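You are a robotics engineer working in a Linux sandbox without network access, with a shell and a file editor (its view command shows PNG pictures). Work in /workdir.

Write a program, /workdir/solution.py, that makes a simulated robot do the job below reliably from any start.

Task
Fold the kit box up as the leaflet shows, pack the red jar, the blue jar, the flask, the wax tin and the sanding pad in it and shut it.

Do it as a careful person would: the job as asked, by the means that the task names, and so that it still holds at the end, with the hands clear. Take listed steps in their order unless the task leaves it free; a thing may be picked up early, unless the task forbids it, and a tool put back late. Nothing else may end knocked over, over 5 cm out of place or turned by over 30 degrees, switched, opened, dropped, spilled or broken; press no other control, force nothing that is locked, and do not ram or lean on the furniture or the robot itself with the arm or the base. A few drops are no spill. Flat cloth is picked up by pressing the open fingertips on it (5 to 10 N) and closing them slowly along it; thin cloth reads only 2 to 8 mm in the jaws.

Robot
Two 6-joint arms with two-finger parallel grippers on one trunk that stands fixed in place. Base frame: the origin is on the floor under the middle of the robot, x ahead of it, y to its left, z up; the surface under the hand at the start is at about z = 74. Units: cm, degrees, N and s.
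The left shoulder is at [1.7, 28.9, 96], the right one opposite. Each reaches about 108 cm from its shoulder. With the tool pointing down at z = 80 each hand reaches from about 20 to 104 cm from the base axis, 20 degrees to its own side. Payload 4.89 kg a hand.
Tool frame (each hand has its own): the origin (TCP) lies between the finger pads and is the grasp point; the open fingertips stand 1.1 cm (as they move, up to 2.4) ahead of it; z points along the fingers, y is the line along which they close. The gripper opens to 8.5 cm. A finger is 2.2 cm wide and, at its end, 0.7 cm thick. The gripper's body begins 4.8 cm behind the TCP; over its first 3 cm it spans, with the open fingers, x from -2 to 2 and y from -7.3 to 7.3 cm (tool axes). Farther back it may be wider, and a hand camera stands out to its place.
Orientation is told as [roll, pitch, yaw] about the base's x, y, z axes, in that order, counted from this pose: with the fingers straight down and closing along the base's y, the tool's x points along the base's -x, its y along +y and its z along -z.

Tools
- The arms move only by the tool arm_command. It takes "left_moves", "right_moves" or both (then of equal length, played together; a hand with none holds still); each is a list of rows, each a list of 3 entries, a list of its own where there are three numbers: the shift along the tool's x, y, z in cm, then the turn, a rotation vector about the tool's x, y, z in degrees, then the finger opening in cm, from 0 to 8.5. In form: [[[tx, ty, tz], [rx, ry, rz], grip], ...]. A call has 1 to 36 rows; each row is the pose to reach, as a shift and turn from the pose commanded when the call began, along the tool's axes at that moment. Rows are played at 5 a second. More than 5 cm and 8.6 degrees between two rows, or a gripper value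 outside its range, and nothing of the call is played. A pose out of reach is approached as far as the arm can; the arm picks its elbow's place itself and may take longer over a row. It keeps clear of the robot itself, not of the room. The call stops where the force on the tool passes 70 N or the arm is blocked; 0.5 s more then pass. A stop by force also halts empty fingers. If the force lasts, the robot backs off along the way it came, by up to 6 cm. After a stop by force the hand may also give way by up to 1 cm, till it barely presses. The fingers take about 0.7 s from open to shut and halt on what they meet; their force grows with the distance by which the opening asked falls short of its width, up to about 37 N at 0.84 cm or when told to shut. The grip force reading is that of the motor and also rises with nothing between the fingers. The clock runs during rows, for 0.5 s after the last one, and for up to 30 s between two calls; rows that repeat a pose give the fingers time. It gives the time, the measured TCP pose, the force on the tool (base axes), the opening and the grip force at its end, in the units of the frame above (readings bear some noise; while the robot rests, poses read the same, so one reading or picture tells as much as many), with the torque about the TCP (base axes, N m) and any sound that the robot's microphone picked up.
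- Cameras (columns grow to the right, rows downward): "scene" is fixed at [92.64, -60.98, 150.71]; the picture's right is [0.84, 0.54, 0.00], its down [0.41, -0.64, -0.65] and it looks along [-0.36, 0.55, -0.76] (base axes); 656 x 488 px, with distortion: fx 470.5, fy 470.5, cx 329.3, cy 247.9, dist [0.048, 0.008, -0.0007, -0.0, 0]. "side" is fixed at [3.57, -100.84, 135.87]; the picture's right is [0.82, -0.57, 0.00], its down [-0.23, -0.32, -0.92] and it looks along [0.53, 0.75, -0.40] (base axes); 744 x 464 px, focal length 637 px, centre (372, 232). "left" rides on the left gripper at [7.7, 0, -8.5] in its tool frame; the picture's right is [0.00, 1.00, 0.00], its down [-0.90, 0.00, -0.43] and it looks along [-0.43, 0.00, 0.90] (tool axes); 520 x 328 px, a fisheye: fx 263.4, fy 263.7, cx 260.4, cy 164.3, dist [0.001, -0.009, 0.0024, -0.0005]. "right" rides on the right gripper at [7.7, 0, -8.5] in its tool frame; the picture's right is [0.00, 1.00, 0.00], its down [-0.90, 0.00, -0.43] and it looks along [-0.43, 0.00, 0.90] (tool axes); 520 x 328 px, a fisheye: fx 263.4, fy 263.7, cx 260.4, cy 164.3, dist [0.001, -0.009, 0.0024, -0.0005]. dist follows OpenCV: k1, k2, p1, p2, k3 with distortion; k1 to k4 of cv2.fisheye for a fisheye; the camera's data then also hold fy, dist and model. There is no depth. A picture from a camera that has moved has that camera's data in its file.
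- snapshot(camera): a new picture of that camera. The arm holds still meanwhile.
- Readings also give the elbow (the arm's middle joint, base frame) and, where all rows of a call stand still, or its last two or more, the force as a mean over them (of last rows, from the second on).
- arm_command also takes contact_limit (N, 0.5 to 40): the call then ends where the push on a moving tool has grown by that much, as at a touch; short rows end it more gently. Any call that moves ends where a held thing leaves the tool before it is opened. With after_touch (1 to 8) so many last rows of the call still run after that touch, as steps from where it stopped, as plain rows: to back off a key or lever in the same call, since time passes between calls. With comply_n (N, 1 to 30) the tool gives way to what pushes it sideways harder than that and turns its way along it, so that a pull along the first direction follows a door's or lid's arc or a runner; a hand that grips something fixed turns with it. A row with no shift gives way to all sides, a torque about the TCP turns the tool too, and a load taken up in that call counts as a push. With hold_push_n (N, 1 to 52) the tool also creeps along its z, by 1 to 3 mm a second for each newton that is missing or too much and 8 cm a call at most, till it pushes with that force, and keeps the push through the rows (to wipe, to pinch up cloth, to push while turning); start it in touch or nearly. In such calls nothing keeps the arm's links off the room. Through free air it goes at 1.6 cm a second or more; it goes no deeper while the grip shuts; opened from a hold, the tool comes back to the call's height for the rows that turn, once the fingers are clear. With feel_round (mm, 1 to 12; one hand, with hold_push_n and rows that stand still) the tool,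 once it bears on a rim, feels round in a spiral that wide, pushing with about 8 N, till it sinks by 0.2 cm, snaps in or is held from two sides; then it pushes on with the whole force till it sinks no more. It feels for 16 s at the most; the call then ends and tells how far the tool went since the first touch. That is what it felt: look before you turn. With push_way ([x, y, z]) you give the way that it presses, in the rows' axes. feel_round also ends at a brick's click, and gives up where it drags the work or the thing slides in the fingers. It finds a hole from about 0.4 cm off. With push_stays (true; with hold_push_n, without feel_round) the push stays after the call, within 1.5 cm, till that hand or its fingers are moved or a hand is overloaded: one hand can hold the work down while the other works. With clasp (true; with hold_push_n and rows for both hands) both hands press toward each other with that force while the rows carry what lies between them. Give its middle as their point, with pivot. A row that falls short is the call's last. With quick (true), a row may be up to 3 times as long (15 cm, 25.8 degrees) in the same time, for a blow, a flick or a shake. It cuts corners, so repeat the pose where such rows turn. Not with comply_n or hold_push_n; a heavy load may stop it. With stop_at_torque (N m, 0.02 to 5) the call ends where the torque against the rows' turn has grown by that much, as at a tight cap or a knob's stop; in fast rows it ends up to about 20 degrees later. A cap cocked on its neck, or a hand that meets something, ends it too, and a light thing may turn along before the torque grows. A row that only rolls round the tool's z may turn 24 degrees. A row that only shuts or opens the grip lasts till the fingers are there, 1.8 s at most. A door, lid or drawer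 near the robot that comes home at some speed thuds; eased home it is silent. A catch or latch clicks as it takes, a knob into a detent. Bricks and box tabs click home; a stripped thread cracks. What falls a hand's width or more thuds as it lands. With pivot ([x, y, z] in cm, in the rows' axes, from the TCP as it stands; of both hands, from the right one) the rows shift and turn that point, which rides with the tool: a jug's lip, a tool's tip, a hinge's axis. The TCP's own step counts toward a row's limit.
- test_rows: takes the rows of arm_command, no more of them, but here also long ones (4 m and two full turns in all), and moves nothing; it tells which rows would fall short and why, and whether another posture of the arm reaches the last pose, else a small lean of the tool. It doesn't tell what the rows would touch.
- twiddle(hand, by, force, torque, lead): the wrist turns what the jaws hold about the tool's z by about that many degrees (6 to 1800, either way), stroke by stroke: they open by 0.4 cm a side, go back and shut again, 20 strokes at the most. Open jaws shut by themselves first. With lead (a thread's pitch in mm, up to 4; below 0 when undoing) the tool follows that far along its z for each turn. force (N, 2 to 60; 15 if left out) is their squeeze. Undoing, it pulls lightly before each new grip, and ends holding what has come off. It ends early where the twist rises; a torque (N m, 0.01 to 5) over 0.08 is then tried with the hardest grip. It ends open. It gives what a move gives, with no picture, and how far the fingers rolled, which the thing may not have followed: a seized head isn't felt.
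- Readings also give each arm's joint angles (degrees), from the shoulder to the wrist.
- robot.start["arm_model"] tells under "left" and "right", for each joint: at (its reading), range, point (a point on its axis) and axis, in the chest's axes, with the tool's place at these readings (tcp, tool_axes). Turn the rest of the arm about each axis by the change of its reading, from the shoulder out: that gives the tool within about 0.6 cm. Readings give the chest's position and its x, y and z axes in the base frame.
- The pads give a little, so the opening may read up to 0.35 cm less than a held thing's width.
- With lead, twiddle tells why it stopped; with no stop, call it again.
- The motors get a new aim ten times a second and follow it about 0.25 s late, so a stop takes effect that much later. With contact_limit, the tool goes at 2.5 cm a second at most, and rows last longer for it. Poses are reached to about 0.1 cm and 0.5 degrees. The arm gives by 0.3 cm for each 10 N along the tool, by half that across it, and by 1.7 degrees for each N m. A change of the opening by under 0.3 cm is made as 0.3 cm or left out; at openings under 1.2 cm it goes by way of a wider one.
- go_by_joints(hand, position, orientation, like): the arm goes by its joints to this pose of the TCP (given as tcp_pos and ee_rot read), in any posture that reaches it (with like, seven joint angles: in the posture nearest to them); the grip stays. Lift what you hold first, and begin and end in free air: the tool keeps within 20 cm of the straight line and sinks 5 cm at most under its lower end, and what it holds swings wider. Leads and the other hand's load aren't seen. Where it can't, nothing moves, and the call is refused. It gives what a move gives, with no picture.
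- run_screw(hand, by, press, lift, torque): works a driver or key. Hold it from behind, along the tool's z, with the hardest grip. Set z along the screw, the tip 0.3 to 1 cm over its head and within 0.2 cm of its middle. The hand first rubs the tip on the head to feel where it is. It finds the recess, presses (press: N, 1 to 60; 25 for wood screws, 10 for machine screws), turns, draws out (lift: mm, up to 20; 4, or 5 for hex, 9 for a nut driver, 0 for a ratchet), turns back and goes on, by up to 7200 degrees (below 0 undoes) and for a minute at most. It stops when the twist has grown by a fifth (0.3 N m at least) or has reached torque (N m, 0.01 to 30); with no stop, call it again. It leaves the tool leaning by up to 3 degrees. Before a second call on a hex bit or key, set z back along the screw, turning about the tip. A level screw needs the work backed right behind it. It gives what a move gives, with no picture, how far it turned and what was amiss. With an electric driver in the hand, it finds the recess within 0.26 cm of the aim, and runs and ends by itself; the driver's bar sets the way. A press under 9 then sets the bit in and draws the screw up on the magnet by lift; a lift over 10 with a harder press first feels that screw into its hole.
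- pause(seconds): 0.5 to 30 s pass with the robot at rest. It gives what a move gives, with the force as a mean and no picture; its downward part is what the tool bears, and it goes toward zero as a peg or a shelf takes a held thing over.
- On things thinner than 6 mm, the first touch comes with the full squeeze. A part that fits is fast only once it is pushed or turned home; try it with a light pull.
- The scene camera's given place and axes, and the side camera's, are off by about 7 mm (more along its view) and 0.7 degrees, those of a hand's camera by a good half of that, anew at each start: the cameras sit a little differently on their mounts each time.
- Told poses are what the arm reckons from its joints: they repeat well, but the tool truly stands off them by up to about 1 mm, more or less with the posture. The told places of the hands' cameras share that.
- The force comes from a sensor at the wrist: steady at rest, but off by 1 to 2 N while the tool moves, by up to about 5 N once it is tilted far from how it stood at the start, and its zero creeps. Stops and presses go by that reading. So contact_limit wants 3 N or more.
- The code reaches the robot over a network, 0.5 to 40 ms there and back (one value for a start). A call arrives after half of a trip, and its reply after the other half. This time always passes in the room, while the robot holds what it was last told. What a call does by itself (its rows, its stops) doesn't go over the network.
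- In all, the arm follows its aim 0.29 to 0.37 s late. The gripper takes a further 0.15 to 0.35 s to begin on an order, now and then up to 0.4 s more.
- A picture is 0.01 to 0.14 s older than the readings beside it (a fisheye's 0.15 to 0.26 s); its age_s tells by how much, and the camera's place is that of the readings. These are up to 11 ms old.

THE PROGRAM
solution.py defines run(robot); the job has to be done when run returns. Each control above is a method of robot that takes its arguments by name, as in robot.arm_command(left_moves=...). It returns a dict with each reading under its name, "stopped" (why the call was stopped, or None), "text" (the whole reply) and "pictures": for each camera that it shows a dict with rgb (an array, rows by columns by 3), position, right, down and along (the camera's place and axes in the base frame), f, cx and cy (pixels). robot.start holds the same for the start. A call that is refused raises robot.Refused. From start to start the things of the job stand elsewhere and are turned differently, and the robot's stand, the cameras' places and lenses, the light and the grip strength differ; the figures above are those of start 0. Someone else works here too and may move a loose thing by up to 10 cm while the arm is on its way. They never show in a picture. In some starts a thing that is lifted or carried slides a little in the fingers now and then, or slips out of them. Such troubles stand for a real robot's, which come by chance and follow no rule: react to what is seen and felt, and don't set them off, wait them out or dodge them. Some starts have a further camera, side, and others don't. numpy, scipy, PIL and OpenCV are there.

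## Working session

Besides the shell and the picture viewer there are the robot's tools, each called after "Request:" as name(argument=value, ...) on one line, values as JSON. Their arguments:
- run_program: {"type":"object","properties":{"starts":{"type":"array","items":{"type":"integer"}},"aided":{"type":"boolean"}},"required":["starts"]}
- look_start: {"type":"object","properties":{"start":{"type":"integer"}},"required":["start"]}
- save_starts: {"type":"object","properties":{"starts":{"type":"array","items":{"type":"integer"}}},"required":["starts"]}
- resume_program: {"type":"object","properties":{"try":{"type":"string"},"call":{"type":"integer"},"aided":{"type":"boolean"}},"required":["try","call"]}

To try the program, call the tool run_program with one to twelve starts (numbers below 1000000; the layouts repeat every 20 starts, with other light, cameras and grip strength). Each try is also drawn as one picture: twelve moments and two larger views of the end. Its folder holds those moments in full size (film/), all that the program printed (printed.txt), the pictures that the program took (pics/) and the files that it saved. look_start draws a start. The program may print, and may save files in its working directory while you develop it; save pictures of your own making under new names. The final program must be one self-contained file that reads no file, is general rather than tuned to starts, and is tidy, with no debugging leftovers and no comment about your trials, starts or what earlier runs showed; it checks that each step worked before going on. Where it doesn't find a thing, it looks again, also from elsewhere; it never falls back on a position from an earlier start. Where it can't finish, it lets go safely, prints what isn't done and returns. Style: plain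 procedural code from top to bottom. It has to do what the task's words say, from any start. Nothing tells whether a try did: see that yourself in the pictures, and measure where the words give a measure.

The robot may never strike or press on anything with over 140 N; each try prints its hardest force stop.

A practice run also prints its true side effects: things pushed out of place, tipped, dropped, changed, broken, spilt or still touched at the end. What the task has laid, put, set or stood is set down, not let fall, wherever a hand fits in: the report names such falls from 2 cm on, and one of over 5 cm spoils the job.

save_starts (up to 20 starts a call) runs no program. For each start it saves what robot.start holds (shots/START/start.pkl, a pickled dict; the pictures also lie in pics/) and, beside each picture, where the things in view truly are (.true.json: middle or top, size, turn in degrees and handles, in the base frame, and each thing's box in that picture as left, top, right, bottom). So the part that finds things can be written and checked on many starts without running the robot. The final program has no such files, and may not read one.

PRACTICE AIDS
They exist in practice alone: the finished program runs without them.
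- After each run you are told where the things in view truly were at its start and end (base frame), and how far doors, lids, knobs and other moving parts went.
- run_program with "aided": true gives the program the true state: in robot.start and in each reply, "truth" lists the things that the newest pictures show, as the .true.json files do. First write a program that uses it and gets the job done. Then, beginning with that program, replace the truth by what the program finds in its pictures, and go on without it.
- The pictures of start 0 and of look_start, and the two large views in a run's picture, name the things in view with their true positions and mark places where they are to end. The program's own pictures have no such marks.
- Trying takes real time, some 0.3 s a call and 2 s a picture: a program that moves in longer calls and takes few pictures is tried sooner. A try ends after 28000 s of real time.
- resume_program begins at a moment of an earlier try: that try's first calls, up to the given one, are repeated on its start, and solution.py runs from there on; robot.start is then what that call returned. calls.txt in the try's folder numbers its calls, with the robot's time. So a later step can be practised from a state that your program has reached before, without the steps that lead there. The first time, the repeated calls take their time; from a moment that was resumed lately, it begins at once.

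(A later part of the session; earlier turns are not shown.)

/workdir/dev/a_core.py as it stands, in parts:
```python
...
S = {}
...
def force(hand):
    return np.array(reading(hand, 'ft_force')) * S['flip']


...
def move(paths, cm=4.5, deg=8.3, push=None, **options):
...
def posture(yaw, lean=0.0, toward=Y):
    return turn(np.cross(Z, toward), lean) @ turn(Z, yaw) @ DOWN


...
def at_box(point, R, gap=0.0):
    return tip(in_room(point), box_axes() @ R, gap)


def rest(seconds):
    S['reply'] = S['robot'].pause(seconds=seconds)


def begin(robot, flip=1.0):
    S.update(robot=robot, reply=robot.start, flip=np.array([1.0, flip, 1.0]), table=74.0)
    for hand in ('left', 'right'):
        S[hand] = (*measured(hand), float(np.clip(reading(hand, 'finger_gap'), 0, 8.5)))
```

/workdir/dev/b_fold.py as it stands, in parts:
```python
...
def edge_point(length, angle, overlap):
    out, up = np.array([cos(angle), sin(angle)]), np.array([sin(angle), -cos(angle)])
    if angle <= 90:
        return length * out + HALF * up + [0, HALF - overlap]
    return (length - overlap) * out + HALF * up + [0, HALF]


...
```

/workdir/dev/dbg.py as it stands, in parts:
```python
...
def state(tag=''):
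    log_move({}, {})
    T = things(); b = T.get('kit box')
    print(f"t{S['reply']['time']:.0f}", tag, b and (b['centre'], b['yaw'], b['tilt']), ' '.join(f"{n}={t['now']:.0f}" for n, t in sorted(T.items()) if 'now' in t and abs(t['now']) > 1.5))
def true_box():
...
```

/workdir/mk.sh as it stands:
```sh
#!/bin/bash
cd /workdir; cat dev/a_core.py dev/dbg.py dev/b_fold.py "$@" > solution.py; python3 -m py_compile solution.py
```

Request:
run_program(starts=[15], aided=true)

```text
start 15: the program ran to its end; ended at 119 s after 40 calls; force stops 0; side effects: kitbox is still touched; picture: runs/010_start15/film.png
truly, at the start (base frame, cm): kit box middle [56.6, 5.5, 74.1], turned 8.0 degrees; red jar middle [78.9, -11.1, 75.5], turned -65.0 degrees; kit box inside top [56.6, 5.7, 74.3], turned 8.0 degrees; blue jar middle [43.4, -20.9, 75.5], turned 48.0 degrees; flask middle [54.0, -33.6, 75.1], turned -57.0 degrees; wax tin middle [74.2, 36.6, 75.0], turned 115.0 degrees; sanding pad middle [54.6, 47.4, 75.1], turned -166.0 degrees; kit box inner wall middle [59.0, -11.4, 74.1], turned to -0.0 degrees (shut 90.0, open 0.0); kit box wall top middle [58.6, -8.4, 74.1], turned to -0.0 degrees (shut 90.0, open 0.0); kit box lid middle [53.6, 26.6, 74.1], turned to 0.0 degrees (shut 90.0, open 0.0); kit box left front ear middle [45.9, -6.9, 74.1], turned to -0.0 degrees (shut 90.0, open 0.0); kit box back wall middle [55.1, 16.3, 74.1], turned to -0.0 degrees (shut 90.0, open 0.0); kit box front wall middle [58.2, -5.3, 74.1], turned to -0.0 degrees (shut 90.0, open 0.0); kit box left lid wing middle [42.3, 25.3, 74.1], turned to 0.0 degrees (shut 90.0, open 0.0); kit box left back ear middle [42.8, 14.4, 74.1], turned to 0.0 degrees (shut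 90.0, open 0.0); kit box lid flap middle [52.2, 36.5, 74.1], turned to 0.0 degrees (shut 90.0, open 0.0)
truly, at the end (base frame, cm): kit box middle [58.3, 5.6, 74.1], turned 7.0 degrees; red jar middle [78.9, -11.1, 75.5], turned -65.0 degrees; kit box inside top [58.3, 5.8, 74.3], turned 7.0 degrees; blue jar middle [43.4, -20.9, 75.5], turned 48.0 degrees; flask middle [54.0, -33.6, 75.1], turned -57.0 degrees; wax tin middle [74.2, 36.6, 75.0], turned 115.0 degrees; sanding pad middle [54.6, 47.4, 75.1], turned -166.0 degrees; kit box left side middle [49.0, 4.5, 76.9], turned to 95.9 degrees (shut 90.0, open 0.0); kit box front wall middle [59.6, -5.2, 74.2], turned to 0.0 degrees (shut 90.0, open 0.0); kit box left front ear middle [48.2, -5.6, 77.1], turned to -44.0 degrees (shut 90.0, open 0.0); kit box left back ear middle [45.8, 14.1, 77.1], turned to -44.0 degrees (shut 90.0, open 0.0); kit box wall top middle [60.0, -8.3, 74.2], turned to -0.0 degrees (shut 90.0, open 0.0); kit box right side middle [70.6, 7.1, 74.2], turned to 0.0 degrees (shut 90.0, open 0.0); kit box inner wall middle [60.4, -11.3, 74.2], turned to -0.0 degrees (shut 90.0, open 0.0); kit box right front ear middle [71.9, -3.5, 74.2], turned to 0.1 degrees (shut 90.0, open 0.0); kit box back wall middle [56.9, 16.5, 74.1], turned to 0.0 degrees (shut 90.0, open 0.0)
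truly, parts that move: kit box inner wall turns from 90 (shut) to 0 (open) degrees: -0 at the start, -0 to -0 on the way, -0 at the end; kit box wall top turns from 90 (shut) to 0 (open) degrees: -0 at the start, -0 to -0 on the way, -0 at the end; kit box lid turns from 90 (shut) to 0 (open) degrees: 0 at the start, 0 to 0 on the way, 0 at the end; kit box left front ear turns from 90 (shut) to 0 (open) degrees: -0 at the start, -78.9 to 0.1 on the way, -44 at the end; kit box back wall turns from 90 (shut) to 0 (open) degrees: -0 at the start, -0 to -0 on the way, 0 at the end; kit box front wall turns from 90 (shut) to 0 (open) degrees: -0 at the start, -0 to 0.1 on the way, 0 at the end; kit box left lid wing turns from 90 (shut) to 0 (open) degrees: 0 at the start, 0 to 0 on the way, 0 at the end; kit box left back ear turns from 90 (shut) to 0 (open) degrees: 0 at the start, -78.9 to 0.1 on the way, -44 at the end
[-0.28 -0.   -0.41] F [ 0.4 -0.6  0.7] g 0.0 
   t22 l tip [-17.44   0.07  -0.03] err [-0.23  0.04  0.97] F [-0.4 -1.2  1.9] g 0.0 stopped in row 4 (left hand): the force on the tool changed by as much
   t23 l tip [-16.7    0.03  -0.03] err [-0.01  0.02 -0.  ] F [-1.1  0.2  1.7] g 0.0 
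   t28 l tip [-14.53   0.05   2.71] err [ 2.13  0.36 -0.06] F [-0.6 -0.4  0.2] g 0.0 
t28 lift ([58.0, 5.5, 74.1], 8.0, 0) Lside=6
   t29 l tip [-16.95  -0.05   3.06] err [-0.03 -0.06  0.06] F [-0.1  0.   0.1] g 0.0 
t29 set ([58.0, 5.5, 74.1], 8.0, 0) Lside=6
   t31 l tip [-16.74  -0.05   0.08] err [-0.02 -0.05  0.11] F [ 0.1 -0.1  0.2] g 0.0 
   t36 l tip [-14.19   0.08   2.87] err [2.5  0.45 0.1 ] F [-15.7   1.    6.2] g 0.0 
t36 lift ([58.3, 5.6, 74.1], 7.0, 0) Lside=39
   t37 l tip [-16.35  -0.1    2.94] err [ 0.53  0.   -0.06] F [ 0.2  0.  -0.3] g 0.0 
t37 set ([58.3, 5.6, 74.1], 7.0, 0) Lside=15
   t39 l tip [-16.15  -0.1    0.03] err [ 0.53 -0.02 -0.07] F [ 0.2 -0.6  0.5] g 0.0 
   t43 l tip [-15.27  -0.07   2.96] err [ 1.41  0.12 -0.14] F [-3.4  0.2 -1.8] g 0.0 
t43 lift2 ([58.3, 5.6, 74.1], 7.0, 0) Lside=36
t46 over 100 F [-3.5, -0.18, 0.18] ([58.3, 5.6, 74.1], 7.0, 0) Lside=100
t48   set ([58.3, 5.6, 74.1], 7.0, 0) Lside=51
t66 over 100 F [-3.57, 0.22, -0.91] ([58.3, 5.6, 74.1], 7.0, 0) Lside=101
t68   set ([58.3, 5.6, 74.1], 7.0, 0) Lside=59
t72 over 130 F [-3.59, -0.95, 0.58] ([58.3, 5.6, 74.1], 7.0, 0) Lside=129
t74   set ([58.3, 5.6, 74.1], 7.0, 0) Lside=68
   t76 l tip [-7.22  0.02  2.74] err [-0.3  -0.03  0.64] F [-14.1   0.4  14.4] g 0.0 
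t77 over 155 F [-11.81, 0.39, 11.42] ([58.3, 5.6, 74.1], 7.0, 0) Lbe=-31 Lfe=-31 Lside=148
t79   set ([58.3, 5.6, 74.1], 7.0, 0) Lbe=-12 Lfe=-12 Lside=78
   t82 l tip [-6.86  0.    2.22] err [-0.32 -0.04  1.03] F [-20.2   1.9  26.2] g 0.0 
t83 over 168 F [-11.92, 0.11, 14.27] ([58.3, 5.6, 74.1], 7.0, 0) Lbe=-73 Lfe=-73 Lside=159
t85   set ([58.3, 5.6, 74.1], 7.0, 0) Lbe=-34 Lfe=-34 Lside=86
   t87 l tip [-6.55 -0.01  1.58] err [-0.15 -0.03  1.06] F [-15.7   2.2  25.3] g 0.0 
t88 over 177 F [-16.09, 2.13, 25.28] ([58.3, 5.6, 74.1], 7.0, 0) Lbe=-79 Lfe=-79 Lside=162
t90   set ([58.3, 5.6, 74.1], 7.0, 0) Lbe=-40 Lfe=-40 Lside=92
   t92 l tip [-6.49 -0.03  1.54] err [-0.12 -0.05  1.54] F [-17.2   3.8  36.4] g 0.0 
t96 over 184 F [-16.88, 3.77, 36.0] ([58.3, 5.6, 74.1], 7.0, 0) Lbe=-79 Lfe=-79 Lside=162
t98   set ([58.3, 5.6, 74.1], 7.0, 0) Lbe=-44 Lfe=-44 Lside=96
t119 20s ([58.3, 5.6, 74.1], 7.0, 0) Lbe=-44 Lfe=-44 Lside=96
```

```bash
cd /workdir; head -10 runs/010_start15/printed.txt | cut -c1-170; ls runs/010_start15/film; python3 -c "
import cv2,glob,numpy as np
f=sorted(glob.glob('runs/010_start15/film/*'))
ims=[cv2.imread(f[i]) for i in (7,8,9,11)]
print(ims[0].shape)
cv2.imwrite('/tmp/a.png',np.hstack([cv2.resize(i[120:400,250:520],None,fx=1.6,fy=1.6) for i in ims]))"
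```

```text
   t8 l tip [ 1.32 19.77  0.25] err [-0.15 -0.04 -0.75] F [-8.8 -0.5 19.8] g 0.0 
t8 drag ([57.8, 5.4, 74.2], 8.0, 0) 
   t9 l tip [ 0.16 20.01  0.27] err [ 0.14  0.04 -0.73] F [ 0.7 -0.2  0.6] g 0.0 
   t10 r tip [ 0.03 -2.48  1.12] err [0.03 0.02 0.02] F [-0.6 -1.5  0.6] g 0.0 
   t13 r tip [-0.01 -2.48  0.74] err [-0.01 -0.01 -0.38] F [-14.   -5.1  49.8] g 0.0 
   t16 l tip [-1.67 20.32  0.24] err [ 0.37  0.04 -0.76] F [ 6.2  0.1 10.6] g 0.0 
t16 rub ([57.4, 5.5, 74.1], 9.0, 0) 
   t21 l tip [-17.5    0.04   0.39] err [-0.28 -0.   -0.41] F [ 0.4 -0.6  0.7] g 0.0 
   t22 l tip [-17.44   0.07  -0.03] err [-0.23  0.04  0.97] F [-0.4 -1.2  1.9] g 0.0 stopped in row 4 (left hand): the force on the tool changed by as much
   t23 l tip [-16.7    0.03  -0.03] err [-0.01  0.02 -0.  ] F [-1.1  0.2  1.7] g 0.0 
00_0s.png
01_8s.png
02_22s.png
03_28s.png
04_43s.png
05_49s.png
06_72s.png
07_77s.png
08_88s.png
09_96s.png
10_119s.png
11_119s.png
(400, 640, 3)
```

View /tmp/a.png

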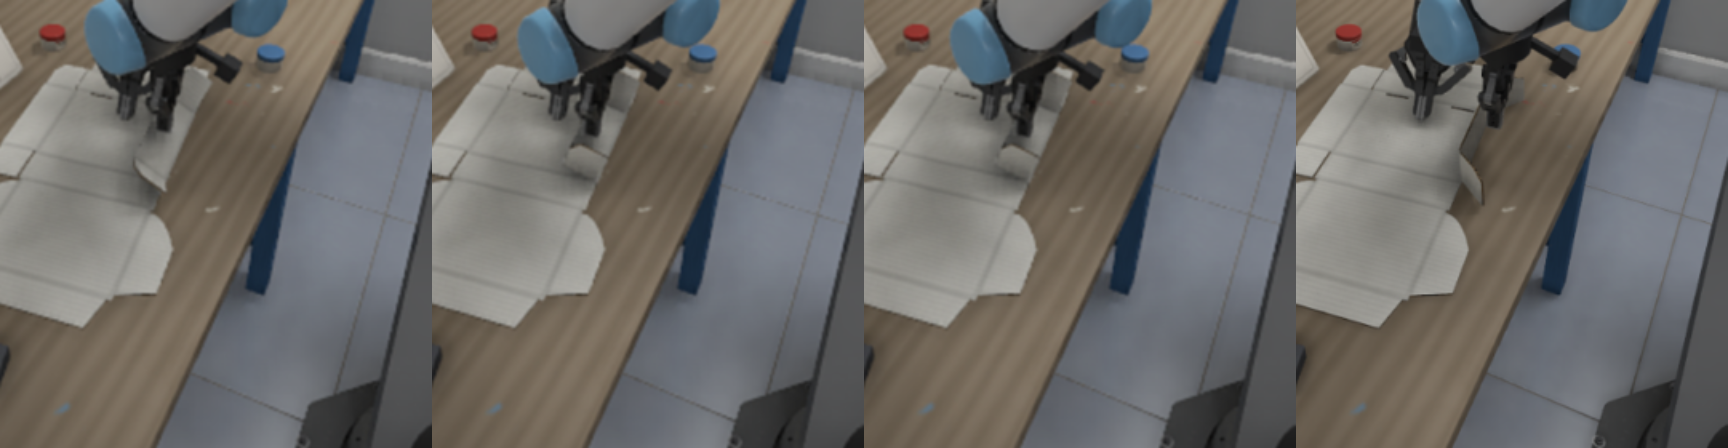

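```bash
cd /workdir
grep -n "" runs/010_start15/calls.txt | sed -n 17,22p
cat > dev/e5.py <<'EOF'


def run(robot):
    begin(robot)
    S['box'] = true_box()
    R = posture(0)
    hinge=np.array([-9.65,0,0]); out=-X; length=5.55
    def pose(reach, height): return at_box(np.add(hinge, out * (reach + 1.1) + Z * height), R)
    now=60
    for final,t in ((128,0),(128,0),(128,0),(128,0),(128,5),(128,10),(128,20),(128,30),(128,60)):
        there = [pose(*edge_point(length, a, 1.25)) for a in np.linspace(now, final, 6)]
        move({'left': there})
        for k in range(int(np.ceil(t/30))): rest(min(t,30))
        state(f'over {final} {t}s F {force("left")}')
        now=58
        move({'left': [pose(*edge_point(length, a, 1.25)+[0.3,0]) for a in np.linspace(final, now, 6)[1:]]}); state('  set')
    rest(20); state('20s')
EOF
./mk.sh dev/e5.py
```

```text
17:17 43.1 s arm_command
18:18 45.4 s arm_command
19:19 46.4 s pause
20:20 48.5 s arm_command
21:21 50.8 s arm_command
22:22 66.4 s pause
```

```bash
cd /workdir; ls; cat mk.sh; cat dev/a_core.py
```

```text
__pycache__
dev
mk.sh
pics
runs
shots
solution.py
start0
#!/bin/bash
cd /workdir; cat dev/a_core.py dev/dbg.py dev/b_fold.py "$@" > solution.py; python3 -m py_compile solution.py
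import cv2
import numpy as np
from scipy.spatial.transform import Rotation

DOWN = np.diag([-1.0, 1.0, -1.0])
X, Y, Z = np.eye(3)
S = {}


class Trouble(Exception):
    pass


def turn(axis, degrees):
    return Rotation.from_rotvec(np.radians(degrees) * np.asarray(axis, float)).as_matrix()


def unit(v):
    return np.asarray(v, float) / np.linalg.norm(v)


def sin(a):
    return np.sin(np.radians(a))


def cos(a):
    return np.cos(np.radians(a))


def real(hand):
    return hand if S['flip'][1] > 0 else {'left': 'right', 'right': 'left'}[hand]


def reading(hand, name):
    return S['reply'][real(hand) + '_' + name]


def force(hand):
    return np.array(reading(hand, 'ft_force')) * S['flip']


def measured(hand):
    R = Rotation.from_euler('xyz', reading(hand, 'ee_rot'), degrees=True).as_matrix() @ DOWN
    return np.array(reading(hand, 'tcp_pos')) * S['flip'], R * np.outer(S['flip'], S['flip'])


def split(hand, R):
    axis = np.cross(Z, -R[:, 2])
    lean = np.arctan2(np.linalg.norm(axis), -R[2, 2])
    swing = axis / max(np.linalg.norm(axis), 1e-9) * lean
    flat = Rotation.from_rotvec(-swing).as_matrix() @ R @ DOWN
    low = -140 if hand == 'right' else -220
    return swing, (np.degrees(np.arctan2(flat[1, 0], flat[0, 0])) - low) % 360 + low


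def between(hand, a, b, t):
    (sa, ya), (sb, yb) = split(hand, a[1]), split(hand, b[1])
    R = Rotation.from_rotvec(sa + (sb - sa) * t).as_matrix() @ turn(Z, ya + (yb - ya) * t) @ DOWN
    return a[0] + (b[0] - a[0]) * t, R, a[2] + (b[2] - a[2]) * t


def row_count(hand, a, b, cm, deg):
    (sa, ya), (sb, yb) = split(hand, a[1]), split(hand, b[1])
    return max(np.linalg.norm(b[0] - a[0]) / cm, (np.degrees(np.linalg.norm(sb - sa)) + abs(yb - ya)) / deg)


def move(paths, cm=4.5, deg=8.3, push=None, **options):
    paths = {h: (w if isinstance(w, list) else [w]) for h, w in paths.items()}
    at = {h: S[h] for h in paths}
    rows = {h: [] for h in paths}
    for i in range(max(len(w) for w in paths.values())):
        goal = {h: w[min(i, len(w) - 1)] for h, w in paths.items()}
        n = max(1, int(np.ceil(max(row_count(h, at[h], goal[h], cm, deg) for h in paths) - 1e-6)))
        for h in paths:
            rows[h] += [between(h, at[h], goal[h], (j + 1) / n) for j in range(n)]
        at = goal
    flip = S['flip']
    for first in range(0, len(rows[h]), 36):
        call = dict(options)
        for h in paths:
            p, R, _ = S[h]
            call[real(h) + '_moves'] = [
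                [(R.T @ (q - p) * flip).tolist(),
                 (np.degrees(Rotation.from_matrix(R.T @ Q).as_rotvec()) * flip * flip[1]).tolist(),
                 float(np.clip(g, 0, 8.5))] for q, Q, g in rows[h][first:first + 36]]
            if push is not None:
                call['push_way'] = (R.T @ push * flip).tolist()
        S['reply'] = S['robot'].arm_command(**call)
        stopped = S['reply']['stopped']
        for h in paths:
            S[h] = rows[h][first:first + 36][-1]
            if stopped or 'hold_push_n' in options:
                S[h] = (*measured(h), S[h][2])
        log_move(paths, rows)
        if stopped:
            break
    return stopped


def tip_length(gap):
    return float(np.interp(gap, [0, 2, 3, 4, 5, 6, 7, 8.5], [2.4, 2.38, 2.32, 2.22, 2.07, 1.87, 1.62, 1.1]))


def tip(point, R, gap=0.0):
    return np.asarray(point, float) - R[:, 2] * tip_length(gap), R, gap


def tip_of(hand):
    p, R = measured(hand)
    return p + R[:, 2] * tip_length(reading(hand, 'finger_gap'))


def shifted(pose, by):
    return pose[0] + by, pose[1], pose[2]


def posture(yaw, lean=0.0, toward=Y):
    return turn(np.cross(Z, toward), lean) @ turn(Z, yaw) @ DOWN


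def box_axes():
    return turn(Z, S['box'][2])


def in_room(point):
    return np.array([S['box'][0], S['box'][1], S['table']]) + np.asarray(point, float) @ box_axes().T


def in_box(point):
    return (np.asarray(point, float) - in_room([0, 0, 0])) @ box_axes()


def at_box(point, R, gap=0.0):
    return tip(in_room(point), box_axes() @ R, gap)


def rest(seconds):
    S['reply'] = S['robot'].pause(seconds=seconds)


def begin(robot, flip=1.0):
    S.update(robot=robot, reply=robot.start, flip=np.array([1.0, flip, 1.0]), table=74.0)
    for hand in ('left', 'right'):
        S[hand] = (*measured(hand), float(np.clip(reading(hand, 'finger_gap'), 0, 8.5)))
```

```bash
cd /workdir; cat dev/dbg.py; cat dev/b_fold.py; cat dev/e5.py; cat dev/cam.py; ls runs runs/010_start15; cat runs/010_start15/calls.txt
```

```text
import pickle
np.set_printoptions(precision=2, suppress=True, linewidth=200)
ANG = {}
VERB = [0]
def short(n): return n.replace('kit box ', '').replace('left ', 'L').replace('right ', 'R').replace('front ear', 'fe').replace('back ear', 'be').replace('lid wing', 'w').replace(' wall', '').replace('wall ', '').replace('lid flap', 'flap')
def things(): return {short(t['name']): t for t in S['reply'].get('truth', [])}
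def log_move(paths, rows):
    for n, t in things().items():
        if 'now' in t: ANG[n] = t['now']
    for h in paths:
        err = measured(h)[0]-rows[h][-1][0]
        if VERB[0] or S['reply']['stopped'] or (np.linalg.norm(err) > 0.6 and np.linalg.norm(measured(h)[0]-S[h][0]) > 0.6):
            print(f"   t{S['reply']['time']:.0f} {h[0]} tip", in_box(tip_of(h)) if 'box' in S else tip_of(h), 'err', err, 'F', force(h), 'g', reading(h, 'finger_gap'), (S['reply']['stopped'] or '')[:70])
    for l in S['reply']['text'].split('\n'):
        if not l.startswith(('left', 'right', 'chest', 'time', 'stopped', 'stops so')): print('   >', l[:200])
def state(tag=''):
    log_move({}, {})
    T = things(); b = T.get('kit box')
    print(f"t{S['reply']['time']:.0f}", tag, b and (b['centre'], b['yaw'], b['tilt']), ' '.join(f"{n}={t['now']:.0f}" for n, t in sorted(T.items()) if 'now' in t and abs(t['now']) > 1.5))
def true_box():
    T = things(); b = T['kit box']; f = S['flip']
    c = np.array(b['centre'])*f
    yaw = b['yaw'] if f[1] > 0 else 180-b['yaw']
    ax = [t['axis'] for n, t in T.items() if n in ('back', 'lid', 'flap')]+[-np.array(t['axis']) for n, t in T.items() if n in ('front', 'top', 'inner')]
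    if ax:
        a = np.mean(ax, 0); y = np.degrees(np.arctan2(a[1], a[0])); y = y if f[1] > 0 else 180-y
        y = yaw+(y-yaw+180) % 360-180
        yaw = np.clip(y, yaw-0.5, yaw+0.5)
    return np.array([c[0], c[1], (yaw+180) % 360-180])
def shot(cam, name=None):
    r = S['robot'].snapshot(camera=cam)
    if name: pickle.dump((r['pictures'][cam], r.get('truth')), open(name+'.pkl', 'wb'))


HALF = 0.15


def hold(hand, point, R, newtons=45):
    move({hand: [at_box(np.add(point, [0, 0, 9]), R), at_box(np.add(point, [0, 0, 1.1]), R)]})
    move({hand: [S[hand]] * 7}, hold_push_n=newtons, push=-Z, push_stays=True)
    if force(hand)[2] < 0.5 * newtons:
        raise Trouble('the box could not be held down')


def raise_hand(hand, height=10):
    move({hand: shifted(S[hand], Z * max(0.0, S['table'] + height - tip_of(hand)[2]))})


def edge_point(length, angle, overlap):
    out, up = np.array([cos(angle), sin(angle)]), np.array([sin(angle), -cos(angle)])
    if angle <= 90:
        return length * out + HALF * up + [0, HALF - overlap]
    return (length - overlap) * out + HALF * up + [0, HALF]


def fold_flat(hand, hinge, out, length, R, final, newtons=16):
    def pose(reach, height):
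        return at_box(np.add(hinge, out * (reach + 1.1) + Z * height), R)

    way = box_axes() @ -out
    move({hand: [pose(length + 0.7, 8), pose(length + 0.7, 0.8)]})
    rise = 0.55 * length
    for stroke in range(5):
        move({hand: pose(length + 0.6, 0.04)}, cm=1.0)
        start = S[hand]
        arc = [shifted(start, Z * rise * t + way * 0.8 * length * (1 - np.sqrt(1 - (0.55 * t) ** 2))) for t in np.linspace(0.1, 1, 10)]
        move({hand: [start] * 7 + arc}, hold_push_n=newtons if stroke != 1 else 10, push=way)
        reach = (in_box(tip_of(hand)) - hinge) @ out - 1.1
        pressing = -force(hand) @ way
        state(f'stroke {stroke} reach {reach:.2f} F {pressing:.1f}')
        if stroke > 0 and pressing > 2 and reach < 0.72 * length:
            break
        move({hand: pose(length + 0.6, rise)}, cm=1.5)
        state('  set')
    else:
        raise Trouble('a panel would not lift')
    now = np.degrees(np.arccos(np.clip(reach / length, 0, 1)))
    there = [pose(*edge_point(length, a, 1.25)) for a in np.linspace(now + 8, final, 11)]
    move({hand: there + there[-1:]})
    state(f'over {final} F {force(hand)}')
    back = [pose(*edge_point(length, a, 1.25)) for a in np.linspace(final, 72, 5)[1:]]
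    move({hand: back + [shifted(back[-1], Z * 4)]})
    state('  set')


def finger_reach(direction, R):
    d = np.abs(direction @ R)
    return max(1.1 * d[0] + 0.7 * d[1], 0.7 * d[0] + 1.2 * d[1])


def fold_ear(hand, sx, sy, R, final):
    hinge = np.array([9.65 * sx, 7.82 * sy, 1.8])
    out, inward = Y * sy, -X * sx

    def pose(angle, lift=0.0):
        face = out * sin(angle) - inward * cos(angle)
        along = out * cos(angle) + inward * sin(angle)
        return at_box(hinge + along * 4.2 + face * (HALF + finger_reach(face, R)) + Z * lift, R)

    move({hand: [pose(-25, 6.5), pose(-25)]})
    move({hand: [pose(a) for a in np.linspace(-12, final, 14)] + [pose(final)]})
    state(f'ear {sx} {sy} over {final} F {force(hand)}')
    move({hand: [pose(a) for a in np.linspace(final, 70, 5)[1:]] + [pose(70, 6.5)]})
    state('  set')


def run(robot):
    begin(robot)
    S['box'] = true_box()
    R = posture(0)
    hinge=np.array([-9.65,0,0]); out=-X; length=5.55
    def pose(reach, height): return at_box(np.add(hinge, out * (reach + 1.1) + Z * height), R)
    now=60
    for final,t in ((128,0),(128,0),(128,0),(128,0),(128,5),(128,10),(128,20),(128,30),(128,60)):
        there = [pose(*edge_point(length, a, 1.25)) for a in np.linspace(now, final, 6)]
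        move({'left': there})
        for k in range(int(np.ceil(t/30))): rest(min(t,30))
        state(f'over {final} {t}s F {force("left")}')
        now=58
        move({'left': [pose(*edge_point(length, a, 1.25)+[0.3,0]) for a in np.linspace(final, now, 6)[1:]]}); state('  set')
    rest(20); state('20s')
import numpy as np, cv2
def project(pic, P):
    d = np.asarray(P, float)-pic['position']
    x, y, z = d@pic['right'], d@pic['down'], d@pic['along']
    k = pic.get('dist', np.zeros(5))
    if pic.get('model') == 'fisheye':
        r = np.maximum(np.hypot(x, y), 1e-9); t = np.arctan2(r, z); t2 = t*t
        s = t*(1+t2*(k[0]+t2*(k[1]+t2*(k[2]+t2*k[3]))))/r
        u, v = x*s, y*s
    else:
        z = np.maximum(z, 1e-3); a, b = x/z, y/z; r2 = a*a+b*b
        s = 1+r2*(k[0]+r2*(k[1]+r2*k[4]))
        u = a*s+2*k[2]*a*b+k[3]*(r2+2*a*a); v = b*s+k[2]*(r2+2*b*b)+2*k[3]*a*b
    return np.stack([pic['cx']+pic['f']*u, pic['cy']+pic.get('fy', pic['f'])*v], -1)
def plane(pic, o, ex, ey, ur, vr, res):
    u, v = np.meshgrid(np.arange(*ur, res), np.arange(*vr, res))
    P = np.array(o, float)+u[..., None]*np.array(ex, float)+v[..., None]*np.array(ey, float)
    m = project(pic, P).astype(np.float32)
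    return cv2.remap(np.ascontiguousarray(pic['rgb'][..., ::-1]), m[..., 0], m[..., 1], cv2.INTER_CUBIC)
def grid(im, ur, vr, res, step=2):
    im = im.copy(); ov = im.copy()
    for a in range(int(np.ceil(ur[0]/step))*step, int(ur[1])+1, step):
        x = int(round((a-ur[0])/res)); cv2.line(ov, (x, 0), (x, im.shape[0]), (0, 200, 255), 1); cv2.putText(im, str(a), (x+2, 12), 0, 0.45, (0, 255, 255), 1); cv2.putText(ov, str(a), (x+2, 12), 0, 0.45, (0, 255, 255), 1)
    for a in range(int(np.ceil(vr[0]/step))*step, int(vr[1])+1, step):
        y = int(round((a-vr[0])/res)); cv2.line(ov, (0, y), (im.shape[1], y), (0, 200, 255), 1); cv2.putText(im, str(a), (2, y-2), 0, 0.45, (0, 255, 255), 1); cv2.putText(ov, str(a), (2, y-2), 0, 0.45, (0, 255, 255), 1)
    return cv2.addWeighted(im, 0.6, ov, 0.4, 0)
runs:
002_start0
003_start0
004_start0
005_start0
006_start0
007_start0
008_start0
009_start15
010_start15

runs/010_start15:
calls.txt
film
film.png
pics
printed.txt
solution.py
1 3.5 s arm_command
2 4.8 s arm_command
3 8.1 s arm_command
4 9.0 s arm_command
5 10.5 s arm_command
6 12.6 s arm_command
7 15.9 s arm_command
8 20.7 s arm_command
9 22.1 s arm_command
10 23.0 s arm_command
11 28.1 s arm_command
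12 29.4 s arm_command
13 30.9 s arm_command
14 36.0 s arm_command
15 37.3 s arm_command
16 38.8 s arm_command
17 43.1 s arm_command
18 45.4 s arm_command
19 46.4 s pause
20 48.5 s arm_command
21 50.8 s arm_command
22 66.4 s pause
23 68.5 s arm_command
24 70.8 s arm_command
25 71.8 s pause
26 73.9 s arm_command
27 76.2 s arm_command
28 77.3 s pause
29 79.4 s arm_command
30 81.7 s arm_command
31 82.7 s pause
32 84.8 s arm_command
33 87.1 s arm_command
34 88.1 s pause
35 90.2 s arm_command
36 92.5 s arm_command
37 96.1 s pause
38 98.2 s arm_command
39 118.7 s pause
40 118.8 s snapshot
```

Request:
resume_program(try="010_start15", call=17, aided=true)

```text
start 15: the program ran to its end; ended at 224 s after 25 calls; force stops 0; side effects: kitbox is still touched; picture: runs/011_start15/film.png
truly, at the start (base frame, cm): kit box middle [56.6, 5.5, 74.1], turned 8.0 degrees; red jar middle [78.9, -11.1, 75.5], turned -65.0 degrees; kit box inside top [56.6, 5.7, 74.3], turned 8.0 degrees; blue jar middle [43.4, -20.9, 75.5], turned 48.0 degrees; flask middle [54.0, -33.6, 75.1], turned -57.0 degrees; wax tin middle [74.2, 36.6, 75.0], turned 115.0 degrees; sanding pad middle [54.6, 47.4, 75.1], turned -166.0 degrees; kit box inner wall middle [59.0, -11.4, 74.1], turned to -0.0 degrees (shut 90.0, open 0.0); kit box wall top middle [58.6, -8.4, 74.1], turned to -0.0 degrees (shut 90.0, open 0.0); kit box lid middle [53.6, 26.6, 74.1], turned to 0.0 degrees (shut 90.0, open 0.0); kit box left front ear middle [45.9, -6.9, 74.1], turned to -0.0 degrees (shut 90.0, open 0.0); kit box back wall middle [55.1, 16.3, 74.1], turned to -0.0 degrees (shut 90.0, open 0.0); kit box front wall middle [58.2, -5.3, 74.1], turned to -0.0 degrees (shut 90.0,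 open 0.0); kit box left lid wing middle [42.3, 25.3, 74.1], turned to 0.0 degrees (shut 90.0, open 0.0); kit box left back ear middle [42.8, 14.4, 74.1], turned to 0.0 degrees (shut 90.0, open 0.0); kit box lid flap middle [52.2, 36.5, 74.1], turned to 0.0 degrees (shut 90.0, open 0.0)
truly, at the end (base frame, cm): kit box middle [58.3, 5.7, 74.1], turned 7.0 degrees; red jar middle [78.9, -11.1, 75.5], turned -65.0 degrees; kit box inside top [58.2, 5.9, 74.3], turned 7.0 degrees; blue jar middle [43.4, -20.9, 75.5], turned 48.0 degrees; flask middle [54.0, -33.6, 75.1], turned -57.0 degrees; wax tin middle [74.2, 36.6, 75.0], turned 115.0 degrees; sanding pad middle [54.6, 47.4, 75.1], turned -166.0 degrees; kit box left side middle [48.0, 4.4, 76.8], turned to 75.4 degrees (shut 90.0, open 0.0); kit box front wall middle [59.6, -5.2, 74.2], turned to 0.0 degrees (shut 90.0, open 0.0); kit box wall top middle [59.9, -8.2, 74.2], turned to -0.0 degrees (shut 90.0, open 0.0); kit box left front ear middle [49.3, -6.2, 76.8], turned to 0.1 degrees (shut 90.0, open 0.0); kit box left back ear middle [46.7, 15.1, 76.8], turned to 0.0 degrees (shut 90.0, open 0.0); kit box right side middle [70.6, 7.2, 74.2], turned to 0.0 degrees (shut 90.0, open 0.0); kit box inner wall middle [60.3, -11.2, 74.2], turned to -0.0 degrees (shut 90.0, open 0.0); kit box right front ear middle [71.9, -3.5, 74.2], turned to 0.0 degrees (shut 90.0, open 0.0); kit box back wall middle [56.9, 16.5, 74.1], turned to 0.0 degrees (shut 90.0, open 0.0)
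truly, parts that move: kit box inner wall turns from 90 (shut) to 0 (open) degrees: -0 at the start, -0 to -0 on the way, -0 at the end; kit box wall top turns from 90 (shut) to 0 (open) degrees: -0 at the start, -0 to -0 on the way, -0 at the end; kit box lid turns from 90 (shut) to 0 (open) degrees: 0 at the start, 0 to 0 on the way, 0 at the end; kit box left front ear turns from 90 (shut) to 0 (open) degrees: -0 at the start, -0 to 0.1 on the way, 0.1 at the end; kit box back wall turns from 90 (shut) to 0 (open) degrees: -0 at the start, -0 to -0 on the way, 0 at the end; kit box front wall turns from 90 (shut) to 0 (open) degrees: -0 at the start, -0 to 0.1 on the way, 0 at the end; kit box left lid wing turns from 90 (shut) to 0 (open) degrees: 0 at the start, 0 to 0 on the way, 0 at the end; kit box left back ear turns from 90 (shut) to 0 (open) degrees: 0 at the start, 0 to 0.1 on the way, 0 at the end
t45 over 128 0s F [-3.9 -1.1  0.4] ([58.3, 5.6, 74.1], 7.0, 0) Lside=127
t47   set ([58.3, 5.6, 74.1], 7.0, 0) Lside=62
t49 over 128 0s F [-3.4 -0.7  0.5] ([58.3, 5.6, 74.1], 7.0, 0) Lside=127
t50   set ([58.3, 5.6, 74.1], 7.0, 0) Lside=66
t52 over 128 0s F [-3.1 -0.6  0.8] ([58.3, 5.6, 74.1], 7.0, 0) Lside=127
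t54   set ([58.3, 5.6, 74.1], 7.0, 0) Lside=68
t56 over 128 0s F [-3.8 -0.7  0.7] ([58.3, 5.6, 74.1], 7.0, 0) Lside=127
t58   set ([58.3, 5.6, 74.1], 7.0, 0) Lside=69
t65 over 128 5s F [-3.   0.   0.4] ([58.3, 5.6, 74.1], 7.0, 0) Lside=127
t67   set ([58.3, 5.6, 74.1], 7.0, 0) Lside=74
t79 over 128 10s F [-3.  -0.1  0.9] ([58.3, 5.6, 74.1], 7.0, 0) Lside=127
t81   set ([58.3, 5.6, 74.1], 7.0, 0) Lside=75
t103 over 128 20s F [-2.7 -0.7  0.6] ([58.3, 5.6, 74.1], 7.0, 0) Lside=127
t105   set ([58.3, 5.6, 74.1], 7.0, 0) Lside=75
t137 over 128 30s F [-2.9  0.1  0.7] ([58.3, 5.6, 74.1], 7.0, 0) Lside=127
t139   set ([58.3, 5.7, 74.1], 7.0, 0) Lside=75
t202 over 128 60s F [-3.2  0.   0.1] ([58.3, 5.7, 74.1], 7.0, 0) Lside=127
t204   set ([58.3, 5.7, 74.1], 7.0, 0) Lside=75
t224 20s ([58.3, 5.7, 74.1], 7.0, 0) Lside=75
```

View /workdir/start0/pics/000_scene.png

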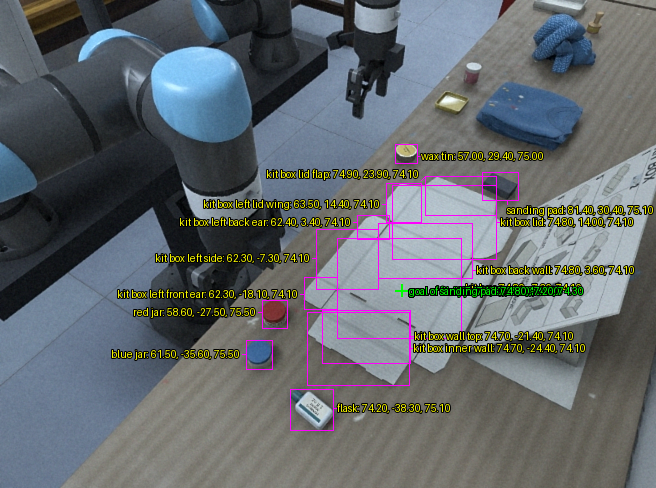

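```bash
cd /workdir; ls pics dev shots/0 shots/0/pics
```

```text
dev:
a_core.py
b_fold.py
cam.py
dbg.py
e1.py
e2.py
e3.py
e4.py
e5.py
lib0.py

pics:

shots/0:
pics
start.pkl

shots/0/pics:
000_left.json
000_left.png
000_left.true.json
000_right.json
000_right.png
000_right.true.json
000_scene.json
000_scene.png
000_scene.true.json
000_side.json
000_side.png
000_side.true.json
```

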